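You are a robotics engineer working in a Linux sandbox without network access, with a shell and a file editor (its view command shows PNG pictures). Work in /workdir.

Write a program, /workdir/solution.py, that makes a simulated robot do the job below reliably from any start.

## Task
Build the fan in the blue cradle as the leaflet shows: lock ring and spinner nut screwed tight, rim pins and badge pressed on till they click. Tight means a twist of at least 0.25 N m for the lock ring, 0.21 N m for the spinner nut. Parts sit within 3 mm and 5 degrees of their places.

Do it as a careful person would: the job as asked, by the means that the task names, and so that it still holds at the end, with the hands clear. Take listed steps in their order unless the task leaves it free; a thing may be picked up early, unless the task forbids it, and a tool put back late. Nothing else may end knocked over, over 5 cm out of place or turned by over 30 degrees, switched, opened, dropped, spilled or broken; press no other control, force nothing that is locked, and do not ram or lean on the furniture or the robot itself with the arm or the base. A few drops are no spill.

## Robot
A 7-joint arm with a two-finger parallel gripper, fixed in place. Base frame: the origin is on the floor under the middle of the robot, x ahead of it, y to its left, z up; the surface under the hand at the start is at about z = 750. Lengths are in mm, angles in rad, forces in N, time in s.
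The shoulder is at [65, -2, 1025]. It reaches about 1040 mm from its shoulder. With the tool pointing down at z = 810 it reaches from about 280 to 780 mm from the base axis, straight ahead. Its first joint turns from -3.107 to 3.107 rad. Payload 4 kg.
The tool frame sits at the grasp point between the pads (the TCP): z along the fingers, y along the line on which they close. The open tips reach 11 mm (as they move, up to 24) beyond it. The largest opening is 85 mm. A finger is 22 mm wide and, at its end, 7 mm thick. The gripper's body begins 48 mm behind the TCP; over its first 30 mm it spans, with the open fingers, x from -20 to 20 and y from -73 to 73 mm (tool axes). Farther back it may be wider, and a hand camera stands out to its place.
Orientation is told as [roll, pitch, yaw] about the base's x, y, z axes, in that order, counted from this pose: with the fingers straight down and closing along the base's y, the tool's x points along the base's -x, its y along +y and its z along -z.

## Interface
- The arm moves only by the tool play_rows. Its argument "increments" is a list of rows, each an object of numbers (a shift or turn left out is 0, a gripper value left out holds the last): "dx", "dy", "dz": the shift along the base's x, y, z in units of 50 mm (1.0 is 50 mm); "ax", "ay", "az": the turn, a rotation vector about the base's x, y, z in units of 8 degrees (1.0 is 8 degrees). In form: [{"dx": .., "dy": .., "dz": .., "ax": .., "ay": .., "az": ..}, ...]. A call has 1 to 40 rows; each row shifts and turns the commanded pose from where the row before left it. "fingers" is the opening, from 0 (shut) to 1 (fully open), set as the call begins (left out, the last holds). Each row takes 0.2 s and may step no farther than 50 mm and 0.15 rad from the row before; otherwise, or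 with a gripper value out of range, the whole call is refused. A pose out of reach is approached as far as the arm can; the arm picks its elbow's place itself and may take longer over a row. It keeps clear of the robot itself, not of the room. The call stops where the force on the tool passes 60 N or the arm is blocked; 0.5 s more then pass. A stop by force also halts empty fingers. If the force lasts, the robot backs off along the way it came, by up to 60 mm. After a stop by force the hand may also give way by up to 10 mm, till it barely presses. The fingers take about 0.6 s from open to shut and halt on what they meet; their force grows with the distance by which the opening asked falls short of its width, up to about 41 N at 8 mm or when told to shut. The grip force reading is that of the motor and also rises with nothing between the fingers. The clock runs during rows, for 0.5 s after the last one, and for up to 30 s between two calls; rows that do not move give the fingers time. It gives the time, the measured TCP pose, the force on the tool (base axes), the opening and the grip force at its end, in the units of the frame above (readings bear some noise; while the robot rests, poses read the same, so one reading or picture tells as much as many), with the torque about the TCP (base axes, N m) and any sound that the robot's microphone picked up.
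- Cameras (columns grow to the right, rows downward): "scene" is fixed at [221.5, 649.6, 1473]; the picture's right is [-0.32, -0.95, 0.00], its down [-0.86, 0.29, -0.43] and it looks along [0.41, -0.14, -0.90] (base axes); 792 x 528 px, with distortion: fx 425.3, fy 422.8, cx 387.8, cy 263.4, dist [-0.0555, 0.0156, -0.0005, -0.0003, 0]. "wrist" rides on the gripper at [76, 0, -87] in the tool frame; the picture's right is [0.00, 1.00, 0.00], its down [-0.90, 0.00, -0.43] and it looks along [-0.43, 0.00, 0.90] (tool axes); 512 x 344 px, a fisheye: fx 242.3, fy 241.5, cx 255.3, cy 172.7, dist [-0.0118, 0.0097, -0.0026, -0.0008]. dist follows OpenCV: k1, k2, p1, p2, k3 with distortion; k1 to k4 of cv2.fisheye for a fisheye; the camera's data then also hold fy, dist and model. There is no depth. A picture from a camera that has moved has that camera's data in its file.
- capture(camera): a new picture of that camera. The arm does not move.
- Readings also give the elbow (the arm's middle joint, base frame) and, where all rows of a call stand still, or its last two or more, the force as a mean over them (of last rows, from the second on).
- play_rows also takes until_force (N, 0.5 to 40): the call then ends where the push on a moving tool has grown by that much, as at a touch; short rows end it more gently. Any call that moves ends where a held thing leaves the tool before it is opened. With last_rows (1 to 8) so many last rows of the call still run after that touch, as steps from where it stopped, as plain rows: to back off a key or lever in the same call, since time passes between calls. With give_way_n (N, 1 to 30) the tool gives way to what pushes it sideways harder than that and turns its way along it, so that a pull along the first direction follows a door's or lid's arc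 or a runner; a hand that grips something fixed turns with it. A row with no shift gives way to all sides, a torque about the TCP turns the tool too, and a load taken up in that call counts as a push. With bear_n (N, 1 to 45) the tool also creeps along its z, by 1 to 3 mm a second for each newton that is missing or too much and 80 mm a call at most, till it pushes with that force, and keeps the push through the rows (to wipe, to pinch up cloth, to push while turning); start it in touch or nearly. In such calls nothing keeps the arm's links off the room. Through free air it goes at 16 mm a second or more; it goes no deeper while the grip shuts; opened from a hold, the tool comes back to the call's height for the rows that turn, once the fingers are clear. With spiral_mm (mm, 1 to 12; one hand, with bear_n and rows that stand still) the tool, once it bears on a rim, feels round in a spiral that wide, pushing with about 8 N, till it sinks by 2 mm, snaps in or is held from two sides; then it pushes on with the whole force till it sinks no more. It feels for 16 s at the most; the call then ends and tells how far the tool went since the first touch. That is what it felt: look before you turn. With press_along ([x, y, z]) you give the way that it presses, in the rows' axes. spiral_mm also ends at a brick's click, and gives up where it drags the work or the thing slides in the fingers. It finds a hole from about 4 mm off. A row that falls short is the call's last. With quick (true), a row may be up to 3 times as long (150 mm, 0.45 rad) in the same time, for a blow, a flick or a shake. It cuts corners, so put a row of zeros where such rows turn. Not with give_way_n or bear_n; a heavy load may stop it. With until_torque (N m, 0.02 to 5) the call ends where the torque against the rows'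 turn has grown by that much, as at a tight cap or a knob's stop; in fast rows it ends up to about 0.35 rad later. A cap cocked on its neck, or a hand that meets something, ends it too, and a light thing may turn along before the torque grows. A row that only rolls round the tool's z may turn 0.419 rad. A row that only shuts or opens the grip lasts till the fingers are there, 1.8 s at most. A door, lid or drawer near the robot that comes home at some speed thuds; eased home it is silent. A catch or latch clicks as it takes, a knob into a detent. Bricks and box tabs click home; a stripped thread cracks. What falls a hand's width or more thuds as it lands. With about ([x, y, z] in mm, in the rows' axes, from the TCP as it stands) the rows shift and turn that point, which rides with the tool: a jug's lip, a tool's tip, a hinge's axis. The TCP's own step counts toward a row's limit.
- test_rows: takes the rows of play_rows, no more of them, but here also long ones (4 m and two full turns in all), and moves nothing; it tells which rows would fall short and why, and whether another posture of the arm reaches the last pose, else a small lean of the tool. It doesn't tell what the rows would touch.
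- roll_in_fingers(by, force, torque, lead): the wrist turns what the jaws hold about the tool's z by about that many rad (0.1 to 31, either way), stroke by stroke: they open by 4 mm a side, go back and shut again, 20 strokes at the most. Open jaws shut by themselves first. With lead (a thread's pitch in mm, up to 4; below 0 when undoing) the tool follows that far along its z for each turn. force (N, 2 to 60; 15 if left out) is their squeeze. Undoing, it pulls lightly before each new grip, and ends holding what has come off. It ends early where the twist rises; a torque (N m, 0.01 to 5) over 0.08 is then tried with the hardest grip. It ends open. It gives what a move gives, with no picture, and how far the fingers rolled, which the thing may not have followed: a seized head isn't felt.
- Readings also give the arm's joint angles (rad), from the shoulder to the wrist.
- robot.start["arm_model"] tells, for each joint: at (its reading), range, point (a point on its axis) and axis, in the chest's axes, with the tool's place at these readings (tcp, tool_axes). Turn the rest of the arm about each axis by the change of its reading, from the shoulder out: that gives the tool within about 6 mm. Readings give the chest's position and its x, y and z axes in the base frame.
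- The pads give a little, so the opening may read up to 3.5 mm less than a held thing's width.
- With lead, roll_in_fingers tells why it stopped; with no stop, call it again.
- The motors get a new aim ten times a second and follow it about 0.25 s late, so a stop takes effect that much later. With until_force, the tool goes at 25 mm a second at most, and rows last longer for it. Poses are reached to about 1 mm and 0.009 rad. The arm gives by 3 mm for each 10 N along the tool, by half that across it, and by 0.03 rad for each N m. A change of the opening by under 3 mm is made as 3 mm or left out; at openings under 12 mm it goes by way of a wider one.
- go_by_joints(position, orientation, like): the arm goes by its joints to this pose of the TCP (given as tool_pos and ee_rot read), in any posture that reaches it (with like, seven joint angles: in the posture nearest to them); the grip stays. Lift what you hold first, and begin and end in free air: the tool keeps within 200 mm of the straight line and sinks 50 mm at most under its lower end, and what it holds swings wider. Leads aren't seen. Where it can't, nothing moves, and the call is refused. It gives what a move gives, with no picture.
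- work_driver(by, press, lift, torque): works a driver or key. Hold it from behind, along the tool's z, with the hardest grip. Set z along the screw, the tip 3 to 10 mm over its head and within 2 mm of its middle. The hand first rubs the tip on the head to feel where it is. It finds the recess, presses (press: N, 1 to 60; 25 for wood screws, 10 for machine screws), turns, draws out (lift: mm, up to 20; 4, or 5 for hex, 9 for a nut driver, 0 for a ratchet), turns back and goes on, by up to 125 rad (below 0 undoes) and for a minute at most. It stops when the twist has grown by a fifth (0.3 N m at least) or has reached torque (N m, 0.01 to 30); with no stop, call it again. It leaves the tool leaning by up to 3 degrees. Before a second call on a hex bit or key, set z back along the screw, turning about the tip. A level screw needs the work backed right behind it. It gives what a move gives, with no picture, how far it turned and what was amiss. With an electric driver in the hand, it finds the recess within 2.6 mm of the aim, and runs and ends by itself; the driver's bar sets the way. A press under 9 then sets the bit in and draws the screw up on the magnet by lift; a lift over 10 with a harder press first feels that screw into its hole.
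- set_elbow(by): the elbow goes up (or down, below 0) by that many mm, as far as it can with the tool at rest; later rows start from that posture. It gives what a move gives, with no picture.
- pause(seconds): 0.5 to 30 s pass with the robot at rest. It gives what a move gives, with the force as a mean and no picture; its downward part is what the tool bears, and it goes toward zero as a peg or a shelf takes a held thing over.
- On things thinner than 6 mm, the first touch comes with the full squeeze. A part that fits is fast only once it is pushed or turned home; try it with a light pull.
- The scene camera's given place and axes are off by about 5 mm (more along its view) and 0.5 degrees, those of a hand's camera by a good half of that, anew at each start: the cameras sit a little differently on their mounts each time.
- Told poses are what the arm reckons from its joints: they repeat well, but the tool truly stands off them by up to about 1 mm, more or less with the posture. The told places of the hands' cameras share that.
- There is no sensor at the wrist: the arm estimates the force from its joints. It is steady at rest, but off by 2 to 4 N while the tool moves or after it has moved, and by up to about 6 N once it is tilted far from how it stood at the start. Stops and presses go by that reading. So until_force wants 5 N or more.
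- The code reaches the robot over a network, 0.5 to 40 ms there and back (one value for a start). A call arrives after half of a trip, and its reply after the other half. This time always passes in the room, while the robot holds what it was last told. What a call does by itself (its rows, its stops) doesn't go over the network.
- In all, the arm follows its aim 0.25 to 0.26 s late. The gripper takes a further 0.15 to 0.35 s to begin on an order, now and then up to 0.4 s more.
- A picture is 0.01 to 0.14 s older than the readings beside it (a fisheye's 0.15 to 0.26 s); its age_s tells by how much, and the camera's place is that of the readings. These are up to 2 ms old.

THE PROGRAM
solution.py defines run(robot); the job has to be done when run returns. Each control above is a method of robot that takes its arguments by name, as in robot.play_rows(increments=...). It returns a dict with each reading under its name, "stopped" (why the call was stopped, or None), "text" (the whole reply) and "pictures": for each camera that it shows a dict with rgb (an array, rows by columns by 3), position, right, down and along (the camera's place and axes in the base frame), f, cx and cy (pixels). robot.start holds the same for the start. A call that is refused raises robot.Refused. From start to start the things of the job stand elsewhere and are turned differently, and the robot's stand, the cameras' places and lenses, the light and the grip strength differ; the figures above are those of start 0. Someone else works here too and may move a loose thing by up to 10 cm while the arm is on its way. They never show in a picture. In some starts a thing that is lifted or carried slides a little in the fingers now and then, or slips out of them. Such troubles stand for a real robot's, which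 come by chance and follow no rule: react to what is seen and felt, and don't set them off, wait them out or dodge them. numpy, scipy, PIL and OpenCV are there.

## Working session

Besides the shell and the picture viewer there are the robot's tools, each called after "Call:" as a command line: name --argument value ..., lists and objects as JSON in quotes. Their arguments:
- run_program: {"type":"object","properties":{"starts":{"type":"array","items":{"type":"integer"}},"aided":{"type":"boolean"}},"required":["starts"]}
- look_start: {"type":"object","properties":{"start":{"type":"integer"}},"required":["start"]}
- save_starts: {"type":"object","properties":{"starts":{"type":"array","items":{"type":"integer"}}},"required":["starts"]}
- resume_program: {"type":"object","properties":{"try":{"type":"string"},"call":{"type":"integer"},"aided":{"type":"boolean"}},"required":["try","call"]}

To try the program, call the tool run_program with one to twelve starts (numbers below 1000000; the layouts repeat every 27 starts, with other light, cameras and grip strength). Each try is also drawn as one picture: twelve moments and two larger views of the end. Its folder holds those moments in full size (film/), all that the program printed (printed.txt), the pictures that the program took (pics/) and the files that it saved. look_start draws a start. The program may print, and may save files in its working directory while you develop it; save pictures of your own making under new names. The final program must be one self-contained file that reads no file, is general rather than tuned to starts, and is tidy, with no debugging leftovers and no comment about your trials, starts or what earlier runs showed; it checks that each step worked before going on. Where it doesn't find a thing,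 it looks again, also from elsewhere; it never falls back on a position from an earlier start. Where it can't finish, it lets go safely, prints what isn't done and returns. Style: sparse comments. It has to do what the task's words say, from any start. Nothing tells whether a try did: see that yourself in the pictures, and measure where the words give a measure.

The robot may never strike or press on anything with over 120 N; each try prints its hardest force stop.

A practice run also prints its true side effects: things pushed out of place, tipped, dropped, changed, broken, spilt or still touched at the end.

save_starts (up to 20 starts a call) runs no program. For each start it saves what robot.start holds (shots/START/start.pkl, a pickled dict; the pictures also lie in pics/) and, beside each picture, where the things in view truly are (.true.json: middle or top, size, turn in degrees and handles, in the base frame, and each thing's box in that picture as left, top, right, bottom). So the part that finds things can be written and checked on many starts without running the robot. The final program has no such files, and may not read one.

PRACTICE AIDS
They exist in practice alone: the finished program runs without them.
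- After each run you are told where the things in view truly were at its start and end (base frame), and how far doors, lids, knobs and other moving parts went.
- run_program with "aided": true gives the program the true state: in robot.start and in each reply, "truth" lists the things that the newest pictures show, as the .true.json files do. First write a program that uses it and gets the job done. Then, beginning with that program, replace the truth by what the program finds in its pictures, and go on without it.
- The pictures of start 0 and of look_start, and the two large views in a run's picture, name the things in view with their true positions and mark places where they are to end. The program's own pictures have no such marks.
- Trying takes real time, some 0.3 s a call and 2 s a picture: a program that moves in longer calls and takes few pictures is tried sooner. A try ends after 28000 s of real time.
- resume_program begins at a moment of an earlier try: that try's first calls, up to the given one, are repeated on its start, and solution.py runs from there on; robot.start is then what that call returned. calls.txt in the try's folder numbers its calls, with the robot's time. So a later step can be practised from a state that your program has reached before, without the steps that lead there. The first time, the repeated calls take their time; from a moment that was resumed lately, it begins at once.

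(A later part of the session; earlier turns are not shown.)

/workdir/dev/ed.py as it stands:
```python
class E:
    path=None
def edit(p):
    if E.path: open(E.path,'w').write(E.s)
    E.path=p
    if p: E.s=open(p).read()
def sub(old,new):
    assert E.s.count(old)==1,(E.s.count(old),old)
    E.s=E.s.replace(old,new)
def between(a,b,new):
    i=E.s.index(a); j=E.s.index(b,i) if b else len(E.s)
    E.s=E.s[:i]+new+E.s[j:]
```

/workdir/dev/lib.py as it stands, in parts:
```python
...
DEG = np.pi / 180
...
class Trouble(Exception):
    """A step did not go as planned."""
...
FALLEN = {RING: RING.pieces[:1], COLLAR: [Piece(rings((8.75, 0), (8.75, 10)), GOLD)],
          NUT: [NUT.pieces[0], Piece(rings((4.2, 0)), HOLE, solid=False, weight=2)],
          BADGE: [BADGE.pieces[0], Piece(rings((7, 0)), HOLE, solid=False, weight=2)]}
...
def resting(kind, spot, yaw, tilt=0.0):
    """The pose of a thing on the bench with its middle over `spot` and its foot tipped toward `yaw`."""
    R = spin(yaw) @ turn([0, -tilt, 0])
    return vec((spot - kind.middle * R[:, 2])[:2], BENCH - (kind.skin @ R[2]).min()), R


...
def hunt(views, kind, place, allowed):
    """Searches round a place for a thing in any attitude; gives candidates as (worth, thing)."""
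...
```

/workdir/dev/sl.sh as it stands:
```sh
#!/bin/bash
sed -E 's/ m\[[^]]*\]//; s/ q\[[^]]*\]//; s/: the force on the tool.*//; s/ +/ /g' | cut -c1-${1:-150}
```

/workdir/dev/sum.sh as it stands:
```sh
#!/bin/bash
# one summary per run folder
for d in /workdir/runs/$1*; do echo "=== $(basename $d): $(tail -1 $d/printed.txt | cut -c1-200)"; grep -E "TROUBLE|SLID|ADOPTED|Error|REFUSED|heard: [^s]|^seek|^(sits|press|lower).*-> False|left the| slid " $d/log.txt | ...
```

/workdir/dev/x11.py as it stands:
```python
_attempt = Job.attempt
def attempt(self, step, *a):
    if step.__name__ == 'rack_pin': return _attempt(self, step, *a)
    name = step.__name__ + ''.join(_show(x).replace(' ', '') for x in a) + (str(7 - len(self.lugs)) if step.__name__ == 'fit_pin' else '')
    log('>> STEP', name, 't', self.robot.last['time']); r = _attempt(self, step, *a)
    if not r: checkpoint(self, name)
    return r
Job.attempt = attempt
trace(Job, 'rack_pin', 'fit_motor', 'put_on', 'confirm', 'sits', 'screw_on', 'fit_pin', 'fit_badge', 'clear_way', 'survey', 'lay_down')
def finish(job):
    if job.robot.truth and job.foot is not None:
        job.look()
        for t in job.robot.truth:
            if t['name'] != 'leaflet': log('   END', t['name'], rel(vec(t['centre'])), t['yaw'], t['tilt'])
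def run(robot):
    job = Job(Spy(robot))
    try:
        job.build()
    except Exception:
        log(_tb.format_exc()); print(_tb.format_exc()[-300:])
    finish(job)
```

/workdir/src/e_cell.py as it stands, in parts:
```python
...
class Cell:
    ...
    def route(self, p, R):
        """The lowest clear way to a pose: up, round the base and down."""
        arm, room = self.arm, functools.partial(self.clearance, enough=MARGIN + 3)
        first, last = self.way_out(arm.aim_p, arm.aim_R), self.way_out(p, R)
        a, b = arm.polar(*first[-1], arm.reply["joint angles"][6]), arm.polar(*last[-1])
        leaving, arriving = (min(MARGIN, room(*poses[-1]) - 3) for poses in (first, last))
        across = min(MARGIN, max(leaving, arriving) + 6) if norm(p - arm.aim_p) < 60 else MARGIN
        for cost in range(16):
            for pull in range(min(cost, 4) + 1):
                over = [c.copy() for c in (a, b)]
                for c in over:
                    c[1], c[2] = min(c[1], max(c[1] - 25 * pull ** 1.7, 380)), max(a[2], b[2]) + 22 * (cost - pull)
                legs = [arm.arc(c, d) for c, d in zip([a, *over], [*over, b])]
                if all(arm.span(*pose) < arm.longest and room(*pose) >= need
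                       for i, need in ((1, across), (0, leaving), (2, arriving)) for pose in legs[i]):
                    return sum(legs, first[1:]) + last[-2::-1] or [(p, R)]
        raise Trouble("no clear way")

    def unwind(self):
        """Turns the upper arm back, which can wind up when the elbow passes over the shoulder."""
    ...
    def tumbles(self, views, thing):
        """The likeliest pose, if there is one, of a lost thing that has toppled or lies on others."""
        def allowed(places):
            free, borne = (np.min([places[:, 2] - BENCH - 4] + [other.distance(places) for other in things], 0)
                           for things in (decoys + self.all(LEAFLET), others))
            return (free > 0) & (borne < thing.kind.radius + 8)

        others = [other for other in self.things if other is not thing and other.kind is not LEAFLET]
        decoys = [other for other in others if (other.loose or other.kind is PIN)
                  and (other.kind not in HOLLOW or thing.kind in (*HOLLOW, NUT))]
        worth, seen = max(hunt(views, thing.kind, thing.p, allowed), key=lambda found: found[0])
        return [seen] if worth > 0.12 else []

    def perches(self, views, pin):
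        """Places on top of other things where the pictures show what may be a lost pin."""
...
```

```bash
cd /workdir && cat dev/x20.py dev/x22.py; ls runs | tail -20; ls runs/*068*82* | head -30
```

```text
# test harness: lets carried things fall at random moments
_rng = [None]; _due = [None]; DROP = {PIN: 0.08}; _dropped = {}
_grab = Job.grab
def grab(self, thing, grip):
    _grab(self, thing, grip)
    if _rng[0] is None: _rng[0] = np.random.default_rng(int(abs(self.cradle.p[0] * 1000)))
    go = _rng[0].random() < DROP.get(thing.kind, 0.6) and _dropped.get(thing.kind, 0) < 2
    _due[0] = self.arm.reply['time'] + _rng[0].uniform(0.8, 4.0) if go else None
Job.grab = grab
_travel = Job.travel
def travel(self, p, R):
    arm = self.arm
    if self.held and _due[0]:
        poses = self.route(p, R); n = int(np.clip((_due[0] - arm.reply['time']) / 0.2, 0, len(poses))); _due[0] = None
        if n: arm.play(poses[:n])
        log('   DROP', _show(Thing(self.held.kind, *self.held_pose())), n, len(poses)); _dropped[self.held.kind] = _dropped.get(self.held.kind, 0) + 1
        k = self.held.kind; q = self.held_pose()[0]
        arm.play((poses[n:] + poses[-1:] * 3)[:3], width=min(85, arm.width + 25), free=False); arm.rest(1.0)
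        if k is not REAR_GUARD or 1: arm.feel(25 * UP, 10, 5)
        arm.grip(0); self.look()
        for t in self.robot.truth or []:
            if TRUE.get(t['name']) is k and (k is not PIN or t['tilt'] > 5): log('   LANDED', t['name'], rel(vec(t['centre'])), t['yaw'], 'tilt', t['tilt'])
        raise Trouble('dropped on purpose')
    return _travel(self, p, R)
Job.travel = travel
_tumbles = Job.tumbles; _nt = [0]
def tumbles(self, views, thing):
    _nt[0] += 1; seen = {}; root = _flat([self, thing], seen)
    raw = [dict(v.__dict__, rgb=v.rgb.astype(np.float16), colours=None) for v in views]
    dump(f'tumble{_nt[0]}', (root, seen, raw, _lies.get(thing.kind)))
    r = _tumbles(self, views, thing); log('tumbles', _show(r), [rel(t.p + t.R[:, 2] * t.kind.height / 2) for t in r]); return r
Job.tumbles = tumbles
_look = Job.look; _lies = {}
def look(self):
    v = _look(self)
    for t in self.robot.truth or []: _lies[TRUE.get(t['name'])] = t
    return v
Job.look = look
_seek = Job.seek
def seek(self, thing):
    try: return _seek(self, thing)
    finally:
        for t in _lies.values():
            if TRUE.get(t['name']) is thing.kind and thing.kind is not PIN: log('   LIES', t['name'], rel(vec(t['centre'])), t['yaw'], 'tilt', t['tilt'])
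Job.seek = seek
# mid-travel drops of two kinds per start; no pins
Job.fit_pin = functools.wraps(Job.fit_pin)(lambda self: None)
_SETS = [(COLLAR, NUT), (IMPELLER, BADGE), (NUT, FRONT_GUARD), (FRONT_GUARD, BADGE)]; _set = [None]
class Done(Exception): pass
def grab(self, thing, grip):
    if _rng[0] is None:
        _rng[0] = np.random.default_rng(int(abs(self.cradle.p[0] * 1000))); _set[0] = _SETS[_rng[0].integers(len(_SETS))]; log('SET', _show(_set[0]))
    _grab(self, thing, grip)
Job.grab = grab
_travel2 = Job.travel
def travel(self, p, R):
    k = self.held and self.held.kind
    if k and k in _set[0] and _dropped.get(k, 0) < 3 and norm((p + R @ self.hold[0] - self.cradle.p)[:2]) < 10 < norm(p - self.arm.p):
        n = len(self.route(p, R)); _due[0] = self.arm.reply['time'] + 0.2 * _rng[0].integers(3, max(4, min(n - 1, 13))) + 0.05
    return _travel2(self, p, R)
Job.travel = travel
_sits = Job.sits
def sits(self, thing):
    r = _sits(self, thing)
    if r and thing.kind is _set[0][-1] and thing.kind is not BADGE: raise Done
    return r
Job.sits = sits
def run(robot):
    job = Job(Spy(robot))
    try: job.build()
    except Done: print('done')
    except Exception: log(_tb.format_exc()); print(_tb.format_exc()[-300:])
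066_start78
066_start79
066_start80
066_start81
066_start82
066_start83
066_start84
066_start85
067_start78
067_start79
067_start81
067_start82
067_start83
067_start85
068_start78
068_start79
068_start81
068_start82
068_start83
068_start85
calls.txt
ck_clear_way.pkl
ck_fit_motor.pkl
ck_fit_rear_guard.pkl
ck_rack_pins.pkl
ck_screw_onlockring.pkl
ck_slide_onimpeller.pkl
ck_slide_onshaftcollar.pkl
ck_survey.pkl
film
film.png
log.txt
pics
printed.txt
s01_rim_pin.jpg
s02_rim_pin.jpg
s03_fit_rim_pin.jpg
s04_fit_rack.jpg
s05_fit_rim_pin.jpg
s06_rim_pin.jpg
s07_rim_pin.jpg
s08_fit_rim_pin.jpg
s09_fit_rack.jpg
s10_fit_rim_pin.jpg
s11_rim_pin.jpg
s12_rim_pin.jpg
s13_fit_rim_pin.jpg
s14_fit_rack.jpg
s15_fit_rim_pin.jpg
s16_rim_pin.jpg
```

```bash
cd /workdir && grep -n "DROP" runs/068_start82/log.txt | head; awk '/DROP spinner/{f=1} f' runs/068_start82/log.txt | grep -v "^  #" | dev/sl.sh 170 | head -50
```

```text
516:   DROP spinner nut@[  60.1 -167.4  152.1]y8t0 5 10
 DROP spinner nut@[ 60.1 -167.4 152.1]y8t0 5 10
 LANDED spinner nut [ 51.4 -109.8 11. ] -78.0 tilt 0
put_on(spinner nut [0. 0.52 1.05 1.57 2.09 2.62 3.14 3.67 4.19 4.71 5.24 5.76] 7.00) TROUBLE dropped on purpose
screw_on(spinner nut) TROUBLE dropped on purpose
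search(spinner nut 1 spinner nut@[ 30.2 -62.6 176.9]y21t0) -> () [0.6s]
search(spinner nut 1 spinner nut@[ 30.2 -62.6 176.9]y21t0) -> () [0.2s]
tumbles (spinner nut@[ 51.5 -109.9 1.1]y10t0) [array([ 51.5, -110. , 12.1])]
seek(spinner nut@[ 30.2 -62.6 176.9]y21t0) -> None [4.6s]
 LIES spinner nut [ 51.4 -109.8 11. ] -78.0 tilt 0
recover() -> None [4.6s]
>> STEP screw_onspinnernut t 874.5
plan(spinner nut@[ 51.5 -109.9 1.1]y10t0 () (([ 0.5 -0.4 129. ]) ([ 0.5 -0.4 129. ]) ([ 0.5 -0.4 129. ]) ([ 0.5 -0.4 129. ]) ([ 0.5 -0.4 129. ]) ([ 0.5 -0.4 129. ]) ([ 0.
plan_move(spinner nut@[ 51.5 -109.9 1.1]y10t0 ()) -> None [0.3s]
plan_move(spinner nut@[ 51.5 -109.9 1.1]y10t0 ()) -> (grip(side 145 lean 45 cost 1.9) ([ 51.3 -136. 15. ])) [0.3s]
put_on(spinner nut [0. 0.52 1.05 1.57 2.09 2.62 3.14 3.67 4.19 4.71 5.24 5.76] 7.00) TROUBLE no clear way
screw_on(spinner nut) TROUBLE no clear way
recover() -> None [0.0s]
>> STEP screw_onspinnernut t 882.7
plan(spinner nut@[ 51.5 -109.9 1.1]y10t0 () (([ 0.5 -0.4 129. ]) ([ 0.5 -0.4 129. ]) ([ 0.5 -0.4 129. ]) ([ 0.5 -0.4 129. ]) ([ 0.5 -0.4 129. ]) ([ 0.5 -0.4 129. ]) ([ 0.
plan_move(spinner nut@[ 51.5 -109.9 1.1]y10t0 ()) -> None [0.3s]
plan_move(spinner nut@[ 51.5 -109.9 1.1]y10t0 ()) -> (grip(side 145 lean 45 cost 1.9) ([ 51.3 -136. 15. ])) [0.3s]
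put_on(spinner nut [0. 0.52 1.05 1.57 2.09 2.62 3.14 3.67 4.19 4.71 5.24 5.76] 7.00) TROUBLE no clear way
screw_on(spinner nut) TROUBLE no clear way
recover() -> None [0.0s]
>> STEP screw_onspinnernut t 885.1
plan(spinner nut@[ 51.5 -109.9 1.1]y10t0 () (([ 0.5 -0.4 129. ]) ([ 0.5 -0.4 129. ]) ([ 0.5 -0.4 129. ]) ([ 0.5 -0.4 129. ]) ([ 0.5 -0.4 129. ]) ([ 0.5 -0.4 129. ]) ([ 0.
plan_move(spinner nut@[ 51.5 -109.9 1.1]y10t0 ()) -> None [0.3s]
plan_move(spinner nut@[ 51.5 -109.9 1.1]y10t0 ()) -> (grip(side 145 lean 45 cost 1.9) ([ 51.3 -136. 15. ])) [0.3s]
put_on(spinner nut [0. 0.52 1.05 1.57 2.09 2.62 3.14 3.67 4.19 4.71 5.24 5.76] 7.00) TROUBLE no clear way
screw_on(spinner nut) TROUBLE no clear way
recover() -> None [0.0s]
>> STEP screw_onspinnernut t 887.5
plan(spinner nut@[ 51.5 -109.9 1.1]y10t0 () (([ 0.5 -0.4 129. ]) ([ 0.5 -0.4 129. ]) ([ 0.5 -0.4 129. ]) ([ 0.5 -0.4 129. ]) ([ 0.5 -0.4 129. ]) ([ 0.5 -0.4 129. ]) ([ 0.
plan_move(spinner nut@[ 51.5 -109.9 1.1]y10t0 ()) -> None [0.2s]
plan_move(spinner nut@[ 51.5 -109.9 1.1]y10t0 ()) -> (grip(side 145 lean 45 cost 1.9) ([ 51.3 -136. 15. ])) [0.3s]
put_on(spinner nut [0. 0.52 1.05 1.57 2.09 2.62 3.14 3.67 4.19 4.71 5.24 5.76] 7.00) TROUBLE no clear way
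screw_on(spinner nut) TROUBLE no clear way
recover() -> None [0.0s]
```

```bash
cd /workdir && cp -r src src_w10 && PYTHONPATH=dev python - <<'E'
from ed import *
edit('src/e_cell.py')
sub("""        worth, seen = max(hunt(views, thing.kind, thing.p, allowed), key=lambda found: found[0])
""","""        worth, seen = max(hunt(views, thing.kind, thing.p, allowed), key=lambda found: found[0])
        if seen.tilt < 5 * DEG and abs(seen.lift) < 2.5 and thing.kind in FALLEN:
            seen.p, seen.R = resting(thing.kind, seen.middle, seen.yaw)
""")
sub("""                    return sum(legs, first[1:]) + last[-2::-1] or [(p, R)]
        raise Trouble("no clear way")
""","""                    return sum(legs, first[1:]) + last[-2::-1] or [(p, R)]
        arm.missed.append((p, R))
        raise Trouble("no clear way")
""")
edit(None)
E
cat dev/slips.py | head -40; dev/build.sh dev/spy2.py dev/x11.py && echo built
```

```text
import sys,glob,re
for pre in sys.argv[1:]:
  for f in sorted(glob.glob(f'runs/{pre}*/log.txt')):
    L=open(f).read().split('\n'); grip=None; n=0
    for i,l in enumerate(L):
        m=re.search(r"#\d+ play1 \{'fingers': 0.0\} t([\d.]+) p\[([^\]]*)\].* w([\d.]+)",l)
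        if m and float(m[3])>3: grip=(float(m[1]),[float(x) for x in m[2].split(',')],m[3]); n+=1
        if 'left the tool' in l and '#' in l:
            m=re.search(r" t([\d.]+) p\[([^\]]*)\]",l); p=[float(x) for x in m[2].split(',')]
            sk=[k for k in L[i:i+60] if k.startswith('search') and not k.split('->')[1].strip().startswith('()')][:1]
            d=sum((a-b)**2 for a,b in zip(p[:2],grip[1][:2]))**.5
            print(f[5:16],'grip#',n,'w',grip[2],'dt %.1f'%(float(m[1])-grip[0]),'dxy %.0f dz %.0f'%(d,p[2]-grip[1][2]),re.sub(r' +',' ',sk[0])[:130] if sk else 'NOT FOUND')
built
```

Call:
run_program --starts '[100,101,102,103,104,105,106,107,108,109,110,111]' --aided true

```text
start 100: the program ran to its end; ended at 1535 s after 843 calls; force stops 0; side effects: none; picture: runs/069_start100/film.png
truly, at the start (base frame, mm): fan motor middle [602.0, 263.0, 813.0], turned 102.0 degrees; dished rear guard middle [-22.0, 625.0, 772.0], turned -43.0 degrees; shaft collar middle [246.0, 334.0, 755.0], turned 41.0 degrees; small impeller middle [227.0, 762.0, 761.0], turned -36.0 degrees; small front guard middle [431.0, 170.0, 782.0], turned -44.0 degrees; lock ring middle [588.0, 373.0, 757.0], turned -129.0 degrees; spinner nut middle [433.0, 380.0, 761.0], turned 115.0 degrees; centre badge middle [48.0, 809.0, 755.0], turned -45.0 degrees; rim pin middle [155.0, 405.0, 756.0], turned 128.0 degrees; rim pin middle [362.0, 387.0, 756.0], turned 52.0 degrees; rim pin middle [213.0, 238.0, 756.0], turned -123.0 degrees; rim pin middle [189.0, 370.0, 756.0], turned -5.0 degrees; rim pin middle [334.0, 319.0, 756.0], turned -39.0 degrees; rim pin middle [341.0, 537.0, 756.0], turned 2.0 degrees
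truly, at the end (base frame, mm): fan motor middle [268.0, 467.0, 823.0], turned 136.0 degrees; dished rear guard middle [268.0, 466.0, 842.0], turned -46.0 degrees; small impeller middle [267.0, 459.0, 861.0], turned -60.0 degrees; small front guard middle [269.0, 467.0, 892.0], turned 14.0 degrees; lock ring middle [268.0, 467.0, 831.0], turned -103.0 degrees; spinner nut middle [268.0, 467.0, 883.0], turned 155.0 degrees; centre badge middle [269.0, 467.0, 924.0], turned -75.0 degrees; rim pin middle [189.0, 549.0, 864.0], turned 117.0 degrees; rim pin middle [300.0, 576.0, 864.0], turned 163.0 degrees; rim pin middle [236.0, 357.0, 864.0], turned -76.0 degrees; rim pin middle [158.0, 439.0, 865.0], turned -60.0 degrees; rim pin middle [379.0, 494.0, 864.0], turned -119.0 degrees; rim pin middle [347.0, 384.0, 864.0], turned -90.0 degrees; leaflet middle [560.0, 658.0, 883.0], turned -47.0 degrees
The fan is built.

start 101: the program ran to its end; ended at 1386 s after 739 calls; force stops 0; side effects: none; picture: runs/069_start101/film.png
truly, at the start (base frame, mm): fan motor middle [563.0, 432.0, 813.0], turned -174.0 degrees; dished rear guard middle [171.0, 566.0, 772.0], turned 138.0 degrees; shaft collar middle [485.0, 350.0, 755.0], turned 46.0 degrees; small impeller middle [397.0, 754.0, 761.0], turned 105.0 degrees; small front guard middle [565.0, 184.0, 782.0], turned -42.0 degrees; lock ring middle [821.0, 248.0, 757.0], turned 104.0 degrees; spinner nut middle [665.0, 340.0, 761.0], turned 49.0 degrees; centre badge middle [129.0, 773.0, 755.0], turned -175.0 degrees; rim pin middle [360.0, 393.0, 756.0], turned -38.0 degrees; rim pin middle [408.0, 341.0, 756.0], turned -67.0 degrees; rim pin middle [346.0, 601.0, 756.0], turned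 137.0 degrees; rim pin middle [503.0, 390.0, 756.0], turned 24.0 degrees; rim pin middle [396.0, 229.0, 756.0], turned -137.0 degrees; rim pin middle [333.0, 417.0, 756.0], turned 52.0 degrees
truly, at the end (base frame, mm): fan motor middle [410.0, 467.0, 823.0], turned -45.0 degrees; dished rear guard middle [410.0, 467.0, 842.0], turned 73.0 degrees; small impeller middle [414.0, 473.0, 861.0], turned 91.0 degrees; small front guard middle [410.0, 467.0, 892.0], turned 13.0 degrees; lock ring middle [410.0, 467.0, 831.0], turned 77.0 degrees; spinner nut middle [410.0, 467.0, 883.0], turned 8.0 degrees; centre badge middle [410.0, 467.0, 924.0], turned 168.0 degrees; rim pin middle [375.0, 358.0, 864.0], turned 147.0 degrees; rim pin middle [444.0, 575.0, 864.0], turned 117.0 degrees; rim pin middle [298.0, 442.0, 864.0], turned -107.0 degrees; rim pin middle [333.0, 551.0, 864.0], turned 72.0 degrees; rim pin middle [521.0, 491.0, 864.0], turned -104.0 degrees; rim pin middle [487.0, 383.0, 864.0], turned 111.0 degrees; leaflet middle [721.0, 555.0, 883.0], turned -53.0 degrees
The fan is built.

start 102: the program ran to its end; ended at 1429 s after 761 calls; force stops 0; side effects: none; picture: runs/069_start102/film.png
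truly, at the start (base frame, mm): fan motor middle [298.0, 346.0, 813.0], turned 19.0 degrees; dished rear guard middle [117.0, 551.0, 772.0], turned -43.0 degrees; shaft collar middle [904.0, 226.0, 755.0], turned 165.0 degrees; small impeller middle [386.0, 646.0, 761.0], turned -51.0 degrees; small front guard middle [616.0, 38.0, 782.0], turned 89.0 degrees; lock ring middle [518.0, 516.0, 757.0], turned 34.0 degrees; spinner nut middle [456.0, 245.0, 761.0], turned 122.0 degrees; centre badge middle [402.0, 825.0, 755.0], turned -35.0 degrees; rim pin middle [562.0, 411.0, 756.0], turned 82.0 degrees; rim pin middle [469.0, 357.0, 760.0], turned -46.0 degrees; rim pin middle [416.0, 215.0, 756.0], turned -61.0 degrees; rim pin middle [172.0, 354.0, 756.0], turned 83.0 degrees; rim pin middle [258.0, 428.0, 756.0], turned -21.0 degrees; rim pin middle [453.0, 182.0, 756.0], turned -54.0 degrees
truly, at the end (base frame, mm): fan motor middle [410.0, 396.0, 823.0], turned -46.0 degrees; dished rear guard middle [410.0, 396.0, 842.0], turned -107.0 degrees; small impeller middle [412.0, 389.0, 861.0], turned -30.0 degrees; small front guard middle [410.0, 396.0, 892.0], turned 133.0 degrees; lock ring middle [410.0, 396.0, 831.0], turned -6.0 degrees; spinner nut middle [410.0, 396.0, 883.0], turned 109.0 degrees; centre badge middle [410.0, 396.0, 924.0], turned -65.0 degrees; rim pin middle [377.0, 287.0, 864.0], turned 20.0 degrees; rim pin middle [299.0, 370.0, 864.0], turned -33.0 degrees; rim pin middle [488.0, 314.0, 864.0], turned 179.0 degrees; rim pin middle [331.0, 479.0, 864.0], turned 101.0 degrees; rim pin middle [520.0, 423.0, 864.0], turned 61.0 degrees; rim pin middle [442.0, 506.0, 864.0], turned 148.0 degrees; leaflet middle [738.0, 521.0, 883.0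], turned -42.0 degrees
The fan is built.

start 103: the program ran to its end; ended at 1356 s after 717 calls; force stops 0; side effects: none; picture: runs/069_start103/film.png
truly, at the start (base frame, mm): fan motor middle [649.0, -174.0, 813.0], turned 150.0 degrees; dished rear guard middle [376.0, 535.0, 772.0], turned 178.0 degrees; shaft collar middle [601.0, -83.0, 755.0], turned -55.0 degrees; small impeller middle [687.0, 438.0, 761.0], turned -177.0 degrees; small front guard middle [395.0, -126.0, 782.0], turned 173.0 degrees; lock ring middle [584.0, 83.0, 757.0], turned -18.0 degrees; spinner nut middle [664.0, 149.0, 761.0], turned 138.0 degrees; centre badge middle [680.0, 585.0, 755.0], turned 111.0 degrees; rim pin middle [482.0, 356.0, 756.0], turned -19.0 degrees; rim pin middle [552.0, 332.0, 756.0], turned -17.0 degrees; rim pin middle [493.0, 91.0, 756.0], turned 60.0 degrees; rim pin middle [362.0, 120.0, 756.0], turned 88.0 degrees; rim pin middle [351.0, 305.0, 756.0], turned 89.0 degrees; rim pin middle [551.0, 160.0, 756.0], turned -158.0 degrees; leaflet middle [806.0, 74.0, 883.0], turned -88.0 degrees
truly, at the end (base frame, mm): fan motor middle [470.0, 190.0, 823.0], turned 90.0 degrees; dished rear guard middle [469.0, 190.0, 842.0], turned 150.0 degrees; small impeller middle [471.0, 198.0, 861.0], turned 119.0 degrees; small front guard middle [470.0, 189.0, 892.0], turned -150.0 degrees; lock ring middle [470.0, 190.0, 831.0], turned -2.0 degrees; spinner nut middle [470.0, 190.0, 883.0], turned -85.0 degrees; centre badge middle [470.0, 189.0, 924.0], turned 81.0 degrees; rim pin middle [370.0, 134.0, 864.0], turned -120.0 degrees; rim pin middle [469.0, 76.0, 864.0], turned -121.0 degrees; rim pin middle [568.0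, 132.0, 864.0], turned 135.0 degrees; rim pin middle [371.0, 248.0, 864.0], turned -136.0 degrees; rim pin middle [569.0, 246.0, 864.0], turned -87.0 degrees; rim pin middle [470.0, 304.0, 865.0], turned 87.0 degrees; leaflet middle [806.0, 74.0, 883.0], turned -88.0 degrees
The fan is built.

start 104: the program ran to its end; ended at 1416 s after 747 calls; force stops 0; side effects: none; picture: runs/069_start104/film.png
truly, at the start (base frame, mm): fan motor middle [553.0, 288.0, 813.0], turned 114.0 degrees; dished rear guard middle [144.0, 602.0, 772.0], turned -47.0 degrees; shaft collar middle [389.0, 341.0, 755.0], turned -44.0 degrees; small impeller middle [390.0, 771.0, 761.0], turned -32.0 degrees; small front guard middle [672.0, 134.0, 782.0], turned 37.0 degrees; lock ring middle [600.0, 493.0, 757.0], turned -11.0 degrees; spinner nut middle [633.0, 399.0, 761.0], turned 161.0 degrees; centre badge middle [357.0, 572.0, 755.0], turned 126.0 degrees; rim pin middle [475.0, 377.0, 756.0], turned -45.0 degrees; rim pin middle [274.0, 435.0, 756.0], turned 14.0 degrees; rim pin middle [436.0, 532.0, 760.0], turned 49.0 degrees; rim pin middle [431.0, 301.0, 756.0], turned 55.0 degrees; rim pin middle [459.0, 578.0, 756.0], turned 74.0 degrees; rim pin middle [412.0, 256.0, 756.0], turned 141.0 degrees
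truly, at the end (base frame, mm): dished rear guard middle [409.0, 467.0, 842.0], turned -47.0 degrees; small impeller middle [404.0, 460.0, 861.0], turned -90.0 degrees; small front guard middle [410.0, 466.0, 892.0], turned 73.0 degrees; lock ring middle [409.0, 467.0, 831.0], turned 6.0 degrees; centre badge middle [410.0, 466.0, 924.0], turned -174.0 degrees; rim pin middle [377.0, 358.0, 864.0], turned 114.0 degrees; rim pin middle [331.0, 550.0, 864.0], turned -86.0 degrees; rim pin middle [520.0, 493.0, 864.0], turned -138.0 degrees; rim pin middle [488.0, 384.0, 864.0], turned -3.0 degrees; rim pin middle [298.0, 441.0, 864.0], turned 1.0 degrees; rim pin middle [442.0, 576.0, 864.0], turned 43.0 degrees; leaflet middle [732.0, 597.0, 883.0], turned -43.0 degrees
The fan is built.

start 105: the program ran to its end; ended at 1328 s after 704 calls; force stops 0; side effects: none; picture: runs/069_start105/film.png
truly, at the start (base frame, mm): fan motor middle [536.0, 385.0, 813.0], turned -138.0 degrees; dished rear guard middle [105.0, 512.0, 772.0], turned -44.0 degrees; shaft collar middle [540.0, 303.0, 755.0], turned -123.0 degrees; small impeller middle [434.0, 683.0, 761.0], turned 109.0 degrees; small front guard middle [592.0, -5.0, 782.0], turned 106.0 degrees; lock ring middle [449.0, 223.0, 757.0], turned -40.0 degrees; spinner nut middle [530.0, 207.0, 761.0], turned 133.0 degrees; centre badge middle [260.0, 599.0, 755.0], turned 12.0 degrees; rim pin middle [346.0, 478.0, 756.0], turned -114.0 degrees; rim pin middle [273.0, 414.0, 756.0], turned 76.0 degrees; rim pin middle [298.0, 292.0, 756.0], turned -22.0 degrees; rim pin middle [492.0, 280.0, 756.0], turned 39.0 degrees; rim pin middle [421.0, 108.0, 756.0], turned 0.0 degrees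; rim pin middle [584.0, 287.0, 756.0], turned 135.0 degrees
truly, at the end (base frame, mm): dished rear guard middle [375.0, 361.0, 842.0], turned -47.0 degrees; small impeller middle [379.0, 367.0, 861.0], turned 93.0 degrees; small front guard middle [375.0, 360.0, 892.0], turned 133.0 degrees; lock ring middle [374.0, 361.0, 831.0], turned -56.0 degrees; spinner nut middle [374.0, 361.0, 883.0], turned 90.0 degrees; centre badge middle [375.0, 360.0, 924.0], turned 42.0 degrees; rim pin middle [296.0, 444.0, 864.0], turned 150.0 degrees; rim pin middle [342.0, 252.0, 864.0], turned -167.0 degrees; rim pin middle [264.0, 334.0, 864.0], turned 13.0 degrees; rim pin middle [486.0, 387.0, 864.0], turned 175.0 degrees; rim pin middle [453.0, 278.0, 864.0], turned -20.0 degrees; rim pin middle [407.0, 470.0, 864.0], turned 79.0 degrees; leaflet middle [709.0, 453.0, 883.0], turned -53.0 degrees
The fan is built.

start 106: the program ran to its end; ended at 1393 s after 715 calls; force stops 0; side effects: none; picture: runs/069_start106/film.png
truly, at the start (base frame, mm): fan motor middle [582.0, 206.0, 813.0], turned 91.0 degrees; dished rear guard middle [289.0, 465.0, 772.0], turned -53.0 degrees; shaft collar middle [635.0, 155.0, 755.0], turned -36.0 degrees; small impeller middle [561.0, 673.0, 761.0], turned 47.0 degrees; small front guard middle [766.0, -19.0, 782.0], turned 86.0 degrees; lock ring middle [959.0, 150.0, 757.0], turned -180.0 degrees; spinner nut middle [686.0, 327.0, 761.0], turned 130.0 degrees; centre badge middle [469.0, 535.0, 755.0], turned -96.0 degrees; rim pin middle [441.0, 284.0, 756.0], turned -130.0 degrees; rim pin middle [686.0, 261.0, 756.0], turned -90.0 degrees; rim pin middle [565.0, 104.0, 756.0], turned 24.0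 degrees; rim pin middle [432.0, 332.0, 756.0], turned -143.0 degrees
truly, at the end (base frame, mm): fan motor middle [551.0, 325.0, 823.0], turned 136.0 degrees; dished rear guard middle [551.0, 325.0, 842.0], turned -107.0 degrees; small impeller middle [559.0, 324.0, 861.0], turned 29.0 degrees; small front guard middle [551.0, 325.0, 892.0], turned 133.0 degrees; lock ring middle [551.0, 325.0, 831.0], turned -89.0 degrees; spinner nut middle [551.0, 325.0, 883.0], turned 172.0 degrees; centre badge middle [551.0, 325.0, 924.0], turned -96.0 degrees; rim pin middle [440.0, 299.0, 864.0], turned -123.0 degrees; rim pin middle [629.0, 242.0, 864.0], turned 149.0 degrees; rim pin middle [584.0, 434.0, 864.0], turned 60.0 degrees; rim pin middle [518.0, 216.0, 864.0], turned -42.0 degrees; rim pin middle [662.0, 351.0, 864.0], turned 30.0 degrees; rim pin middle [473.0, 409.0, 864.0], turned 162.0 degrees; leaflet middle [801.0, 419.0, 883.0], turned -50.0 degrees
The fan is built.

start 107: the program ran to its end; ended at 1490 s after 772 calls; force stops 0; side effects: none; picture: runs/069_start107/film.png
truly, at the start (base frame, mm): fan motor middle [544.0, -32.0, 813.0], turned -69.0 degrees; dished rear guard middle [340.0, 630.0, 772.0], turned -90.0 degrees; shaft collar middle [608.0, 9.0, 755.0], turned -17.0 degrees; small impeller middle [555.0, 532.0, 761.0], turned -87.0 degrees; small front guard middle [338.0, -26.0, 782.0], turned 91.0 degrees; lock ring middle [299.0, 198.0, 757.0], turned -92.0 degrees; spinner nut middle [515.0, 146.0, 761.0], turned -98.0 degrees; centre badge middle [547.0, 683.0, 755.0], turned -133.0 degrees; rim pin middle [417.0, 270.0, 760.0], turned -91.0 degrees; rim pin middle [519.0, 404.0, 756.0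], turned -130.0 degrees; rim pin middle [284.0, 417.0, 756.0], turned 110.0 degrees; rim pin middle [404.0, 464.0, 756.0], turned -57.0 degrees; rim pin middle [235.0, 478.0, 756.0], turned 67.0 degrees; rim pin middle [404.0, 196.0, 756.0], turned -151.0 degrees; leaflet middle [762.0, 251.0, 883.0], turned -88.0 degrees
truly, at the end (base frame, mm): fan motor middle [420.0, 340.0, 823.0], turned -90.0 degrees; dished rear guard middle [420.0, 340.0, 842.0], turned -91.0 degrees; small impeller middle [415.0, 334.0, 861.0], turned -89.0 degrees; small front guard middle [420.0, 340.0, 892.0], turned 149.0 degrees; lock ring middle [420.0, 340.0, 831.0], turned 15.0 degrees; spinner nut middle [420.0, 340.0, 883.0], turned -83.0 degrees; centre badge middle [420.0, 340.0, 924.0], turned -133.0 degrees; rim pin middle [519.0, 395.0, 864.0], turned 75.0 degrees; rim pin middle [422.0, 454.0, 864.0], turned 130.0 degrees; rim pin middle [322.0, 398.0, 864.0], turned 11.0 degrees; rim pin middle [518.0, 281.0, 864.0], turned 165.0 degrees; rim pin middle [320.0, 285.0, 864.0], turned -15.0 degrees; rim pin middle [418.0, 226.0, 864.0], turned 165.0 degrees; leaflet middle [762.0, 251.0, 883.0], turned -88.0 degrees
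The fan is built.

start 108: the program ran to its end; ended at 1379 s after 734 calls; force stops 0; side effects: none; picture: runs/069_start108/film.png
truly, at the start (base frame, mm): fan motor middle [633.0, 340.0, 813.0], turned -141.0 degrees; dished rear guard middle [307.0, 426.0, 772.0], turned -44.0 degrees; shaft collar middle [525.0, 111.0, 755.0], turned -116.0 degrees; small impeller middle [549.0, 592.0, 761.0], turned -59.0 degrees; small front guard middle [748.0, 6.0, 782.0], turned -40.0 degrees; lock ring middle [831.0, 182.0, 757.0], turned -7.0 degrees; spinner nut middle [645.0, 136.0, 761.0], turned -137.0 degrees; centre badge middle [328.0, 650.0, 755.0], turned -169.0 degrees; rim pin middle [485.0, 340.0, 756.0], turned 3.0 degrees; rim pin middle [451.0, 171.0, 756.0], turned -159.0 degrees; rim pin middle [434.0, 241.0, 756.0], turned -93.0 degrees; rim pin middle [499.0, 163.0, 756.0], turned -110.0 degrees; rim pin middle [356.0, 231.0, 756.0], turned -62.0 degrees; rim pin middle [703.0, 188.0, 756.0], turned 32.0 degrees
truly, at the end (base frame, mm): fan motor middle [551.0, 255.0, 823.0], turned -45.0 degrees; dished rear guard middle [551.0, 255.0, 842.0], turned -45.0 degrees; small impeller middle [544.0, 252.0, 861.0], turned -120.0 degrees; small front guard middle [552.0, 255.0, 892.0], turned 15.0 degrees; lock ring middle [551.0, 255.0, 831.0], turned -51.0 degrees; spinner nut middle [551.0, 255.0, 883.0], turned -178.0 degrees; centre badge middle [552.0, 255.0, 924.0], turned -168.0 degrees; rim pin middle [521.0, 145.0, 864.0], turned 30.0 degrees; rim pin middle [471.0, 336.0, 864.0], turned 12.0 degrees; rim pin middle [631.0, 174.0, 864.0], turned -78.0 degrees; rim pin middle [582.0, 365.0, 864.0], turned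 -91.0 degrees; rim pin middle [441.0, 226.0, 864.0], turned 119.0 degrees; rim pin middle [662.0, 284.0, 864.0], turned 136.0 degrees; leaflet middle [900.0, 342.0, 883.0], turned -46.0 degrees
The fan is built.

start 109: the program ran to its end; ended at 1585 s after 875 calls; force stops 0; side effects: none; picture: runs/069_start109/film.png
truly, at the start (base frame, mm): fan motor middle [479.0, 226.0, 813.0], turned -83.0 degrees; dished rear guard middle [184.0, 509.0, 772.0], turned -45.0 degrees; shaft collar middle [598.0, 376.0, 755.0], turned 100.0 degrees; small impeller middle [419.0, 646.0, 761.0], turned -25.0 degrees; small front guard middle [639.0, 22.0, 782.0], turned 125.0 degrees; lock ring middle [608.0, 286.0, 757.0], turned -70.0 degrees; spinner nut middle [735.0, 277.0, 761.0], turned -102.0 degrees; centre badge middle [264.0, 769.0, 755.0], turned 121.0 degrees; rim pin middle [386.0, 461.0, 756.0], turned -16.0 degrees; rim pin middle [532.0, 470.0, 756.0], turned 42.0 degrees; rim pin middle [476.0, 133.0, 756.0], turned -151.0 degrees; rim pin middle [208.0, 290.0, 756.0], turned -30.0 degrees; rim pin middle [346.0, 337.0, 756.0], turned -140.0 degrees; rim pin middle [563.0, 416.0, 756.0], turned 68.0 degrees
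truly, at the end (base frame, mm): fan motor middle [445.0, 361.0, 823.0], turned -45.0 degrees; dished rear guard middle [445.0, 361.0, 842.0], turned -106.0 degrees; small impeller middle [448.0, 353.0, 861.0], turned -31.0 degrees; small front guard middle [445.0, 361.0, 892.0], turned -166.0 degrees; lock ring middle [445.0, 361.0, 831.0], turned -114.0 degrees; spinner nut middle [445.0, 361.0, 883.0], turned -89.0 degrees; centre badge middle [445.0, 361.0, 924.0], turned 89.0 degrees; rim pin middle [477.0, 470.0, 864.0], turned -1.0 degrees; rim pin middle [524.0, 278.0, 864.0], turned -91.0 degrees; rim pin middle [556.0, 388.0, 864.0], turned 180.0 degrees; rim pin middle [413.0, 251.0, 864.0], turned 125.0 degrees; rim pin middle [334.0, 334.0, 864.0], turned -32.0 degrees; rim pin middle [366.0, 443.0, 864.0], turned -121.0 degrees; leaflet middle [750.0, 495.0, 883.0], turned -42.0 degrees
The fan is built.

start 110: the program ran to its end; ended at 1537 s after 838 calls; force stops 0; side effects: none; picture: runs/069_start110/film.png
truly, at the start (base frame, mm): fan motor middle [419.0, 474.0, 813.0], turned -123.0 degrees; dished rear guard middle [94.0, 535.0, 772.0], turned -40.0 degrees; shaft collar middle [452.0, 326.0, 755.0], turned -129.0 degrees; small impeller middle [337.0, 745.0, 761.0], turned -77.0 degrees; small front guard middle [511.0, 105.0, 782.0], turned 5.0 degrees; lock ring middle [597.0, 379.0, 757.0], turned -45.0 degrees; spinner nut middle [713.0, 224.0, 761.0], turned 94.0 degrees; centre badge middle [112.0, 763.0, 755.0], turned 113.0 degrees; rim pin middle [479.0, 378.0, 756.0], turned 27.0 degrees; rim pin middle [229.0, 409.0, 756.0], turned 145.0 degrees; rim pin middle [326.0, 272.0, 756.0], turned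 59.0 degrees; rim pin middle [277.0, 174.0, 756.0], turned 18.0 degrees; rim pin middle [493.0, 459.0, 756.0], turned -100.0 degrees; rim pin middle [265.0, 301.0, 756.0], turned -94.0 degrees; leaflet middle [638.0, 536.0, 883.0], turned -45.0 degrees
truly, at the end (base frame, mm): fan motor middle [340.0, 396.0, 823.0], turned -45.0 degrees; dished rear guard middle [340.0, 396.0, 842.0], turned -108.0 degrees; small impeller middle [335.0, 389.0, 861.0], turned -87.0 degrees; small front guard middle [509.0, 104.0, 782.0], turned 5.0 degrees; lock ring middle [340.0, 396.0, 831.0], turned 130.0 degrees; spinner nut middle [340.0, 396.0, 883.0], turned 47.0 degrees; centre badge middle [112.0, 763.0, 755.0], turned 113.0 degrees; rim pin middle [256.0, 240.0, 766.0], turned 105.0 degrees; rim pin middle [230.0, 264.0, 766.0], turned -32.0 degrees; rim pin middle [279.0, 215.0, 766.0], turned 60.0 degrees; rim pin middle [207.0, 287.0, 766.0], turned 75.0 degrees; rim pin middle [182.0, 312.0, 766.0], turned -60.0 degrees; rim pin middle [159.0, 336.0, 766.0], turned 57.0 degrees
Stopped: the front guard did not go on. Not done: front guard, rim pin 1, rim pin 2, rim pin 3, rim pin 4, rim pin 5, rim pin 6, badge.

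start 111: the program ran to its end; ended at 1352 s after 696 calls; force stops 0; side effects: none; picture: runs/069_start111/film.png
truly, at the start (base frame, mm): fan motor middle [608.0, 35.0, 813.0], turned 24.0 degrees; dished rear guard middle [384.0, 496.0, 772.0], turned -86.0 degrees; shaft collar middle [534.0, -56.0, 755.0], turned 74.0 degrees; small impeller middle [663.0, 418.0, 761.0], turned -165.0 degrees; small front guard middle [380.0, -103.0, 782.0], turned -95.0 degrees; lock ring middle [457.0, -338.0, 757.0], turned -27.0 degrees; spinner nut middle [656.0, -237.0, 761.0], turned -29.0 degrees; centre badge middle [569.0, 598.0, 755.0], turned -90.0 degrees; rim pin middle [346.0, 169.0, 756.0], turned 23.0 degrees; rim pin middle [488.0, 81.0, 756.0], turned 102.0 degrees; rim pin middle [379.0, 306.0, 756.0], turned -139.0 degrees; rim pin middle [439.0, 339.0, 756.0], turned 156.0 degrees; rim pin middle [625.0, 132.0, 756.0], turned -105.0 degrees; rim pin middle [536.0, 49.0, 756.0], turned 109.0 degrees; leaflet middle [789.0, 76.0, 883.0], turned -85.0 degrees
truly, at the end (base frame, mm): fan motor middle [470.0, 190.0, 823.0], turned -90.0 degrees; dished rear guard middle [470.0, 189.0, 842.0], turned -152.0 degrees; small impeller middle [464.0, 195.0, 861.0], turned 179.0 degrees; small front guard middle [469.0, 190.0, 892.0], turned -32.0 degrees; lock ring middle [470.0, 190.0, 831.0], turned 20.0 degrees; spinner nut middle [470.0, 190.0, 883.0], turned -73.0 degrees; centre badge middle [469.0, 190.0, 924.0], turned -120.0 degrees; rim pin middle [373.0, 250.0, 864.0], turned -107.0 degrees; rim pin middle [566.0, 129.0, 864.0], turned 102.0 degrees; rim pin middle [571.0, 243.0, 864.0], turned -127.0 degrees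; rim pin middle [474.0, 303.0, 864.0], turned 40.0 degrees; rim pin middle [369.0, 136.0, 864.0], turned -2.0 degrees; leaflet middle [789.0, 76.0, 883.0], turned -85.0 degrees
The fan is built.
```

```bash
cd /workdir; dev/sum.sh 069 150 10
```

```text
=== 069_start100: The fan is built.
seek(rim pin@[-124.2 37.2 6.5]y-232t90) -> None [0.6s]
 #479 play12 t1061.1 p[396.4, 300.9, 978.8] f[-0.1, -1.5, -1.1] q[0.9, 0.4, 0.3] w16.4 g3.1 heard: thud | stopped in row 7: the held thing left the to
put_on(front guard [0.25 1.3 2.34 3.39 4.44 5.48] 0.00) TROUBLE stopped on the way (stopped in row 7: the held thing left the tool; the commanded pose
seek(front guard@[-27.6 -207.8 160.8]y40t0) -> None [0.4s]
 #533 play3 t1134.6 p[213.7, 287.8, 831.7] f[1.0, -1.9, -0.2] q[1.2, 0.4, 0.2] w0.0 g30.9 stopped in row 3: the held thing left the tool; the commande
fit_pin() TROUBLE the rim pin was not gripped
seek(rim pin@[-170 -86.4 56]y45t0) -> None [1.2s]
=== 069_start101: The fan is built.
clear_way() TROUBLE the shaft collar was not gripped
seek(shaft collar@[-29.1 -135.5 0]y0t0) -> None [0.2s]
=== 069_start102: The fan is built.
seek(motor@[-115.3 44.1 0]y19t0) -> None [0.6s]
=== 069_start103: The fan is built.
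=== 069_start104: The fan is built.
seek(rim pin@[-130.1 -140 6.5]y-223t90) -> None [1.1s]
=== 069_start105: The fan is built.
=== 069_start106: The fan is built.
=== 069_start107: The fan is built.
 #78 play32 t147.9 p[466.2, 318.2, 840.0] f[3.9, 0.5, 1.2] q[1.0, 1.0, -0.1] w0.0 g30.9 stopped in row 12: the held thing left the tool; the commanded
rack_pin(rim pin@[-2.9 -69.7 11]y56t119) TROUBLE stopped on the way (stopped in row 12: the held thing left the tool; the commanded pose is now the me
seek(rim pin@[54.4 -38.6 67.4]y-27t64) -> None [0.5s]
=== 069_start108: The fan is built.
seek(spinner nut@[-155.1 -169.6 0]y0t0) -> None [0.8s]
=== 069_start109: The fan is built.
seek(rim pin@[-170 -17 16.]y45t0) -> None [0.8s]
rack_pin(rim pin@[138.9 16.3 6.5]y43t90) TROUBLE the pin did not stay in the rack
rack_pin(rim pin@[-218 117.6 6.5]y-29t90) TROUBLE the rim pin was not gripped
seek(rim pin@[119.1 24.3 6.7]y-31t90) -> None [0.6s]
seek(impeller@[185.2 228.3 0]y-265t0) -> None [0.4s]
 #501 play3 t951.5 p[469.9, 685.7, 824.0] f[3.3, 0.4, 1.4] q[1.4, 1.4, 0.5] w30.4 g0.0 stopped in row 3: the held thing left the tool; the commanded p
put_on(impeller [0 0.52 1.05 1.57 2.09 2.62 3.14 3.67 4.19 4.71 5.24 5.76] 0.00) TROUBLE the impeller was not gripped
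seek(impeller@[253.6 203.7 37.9]y-268t0) -> None [0.4s]
 #524 play5 t986.3 p[339.0, 591.6, 806.0] f[4.5, 0.5, 2.0] q[1.8, 1.1, 0.6] w0.0 g27.4 stopped in row 5: the held thing left the tool; the commanded p
put_down([95 230 0.]) TROUBLE stopped on the way (stopped in row 5: the held thing left the tool; the commanded pose is now the measured one)
=== 069_start110: Stopped: the front guard did not go on. Not done: front guard, rim pin 1, rim pin 2, rim pin 3, rim pin 4, rim pin 5, rim pin 6, badge.
lower([0.6 -0 110] 4.00) -> False [0.1s]
put_on(front guard [-0.78 0.27 1.32 2.37 3.41 4.46] 0.00) TROUBLE the front guard did not go on
seek(front guard@[-84.8 -326.7 0]y6t0) -> None [0.4s]
lower([0.6 -0 110] 4.00) -> False [0.1s]
put_on(front guard [-0.78 0.27 1.32 2.37 3.41 4.46] 0.00) TROUBLE the front guard did not go on
seek(front guard@[-84.9 -327.3 0]y5t0) -> None [0.4s]
lower([0.6 -0 110] 4.00) -> False [0.1s]
put_on(front guard [-0.77 0.27 1.32 2.37 3.41 4.46] 0.00) TROUBLE the front guard did not go on
seek(front guard@[-85.1 -326.9 0]y5t0) -> None [0.4s]
lower([0.6 -0 110] 4.00) -> False [0.1s]
=== 069_start111: The fan is built.
seek(impeller@[198.5 224.7 0]y75t0) -> None [0.5s]
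```

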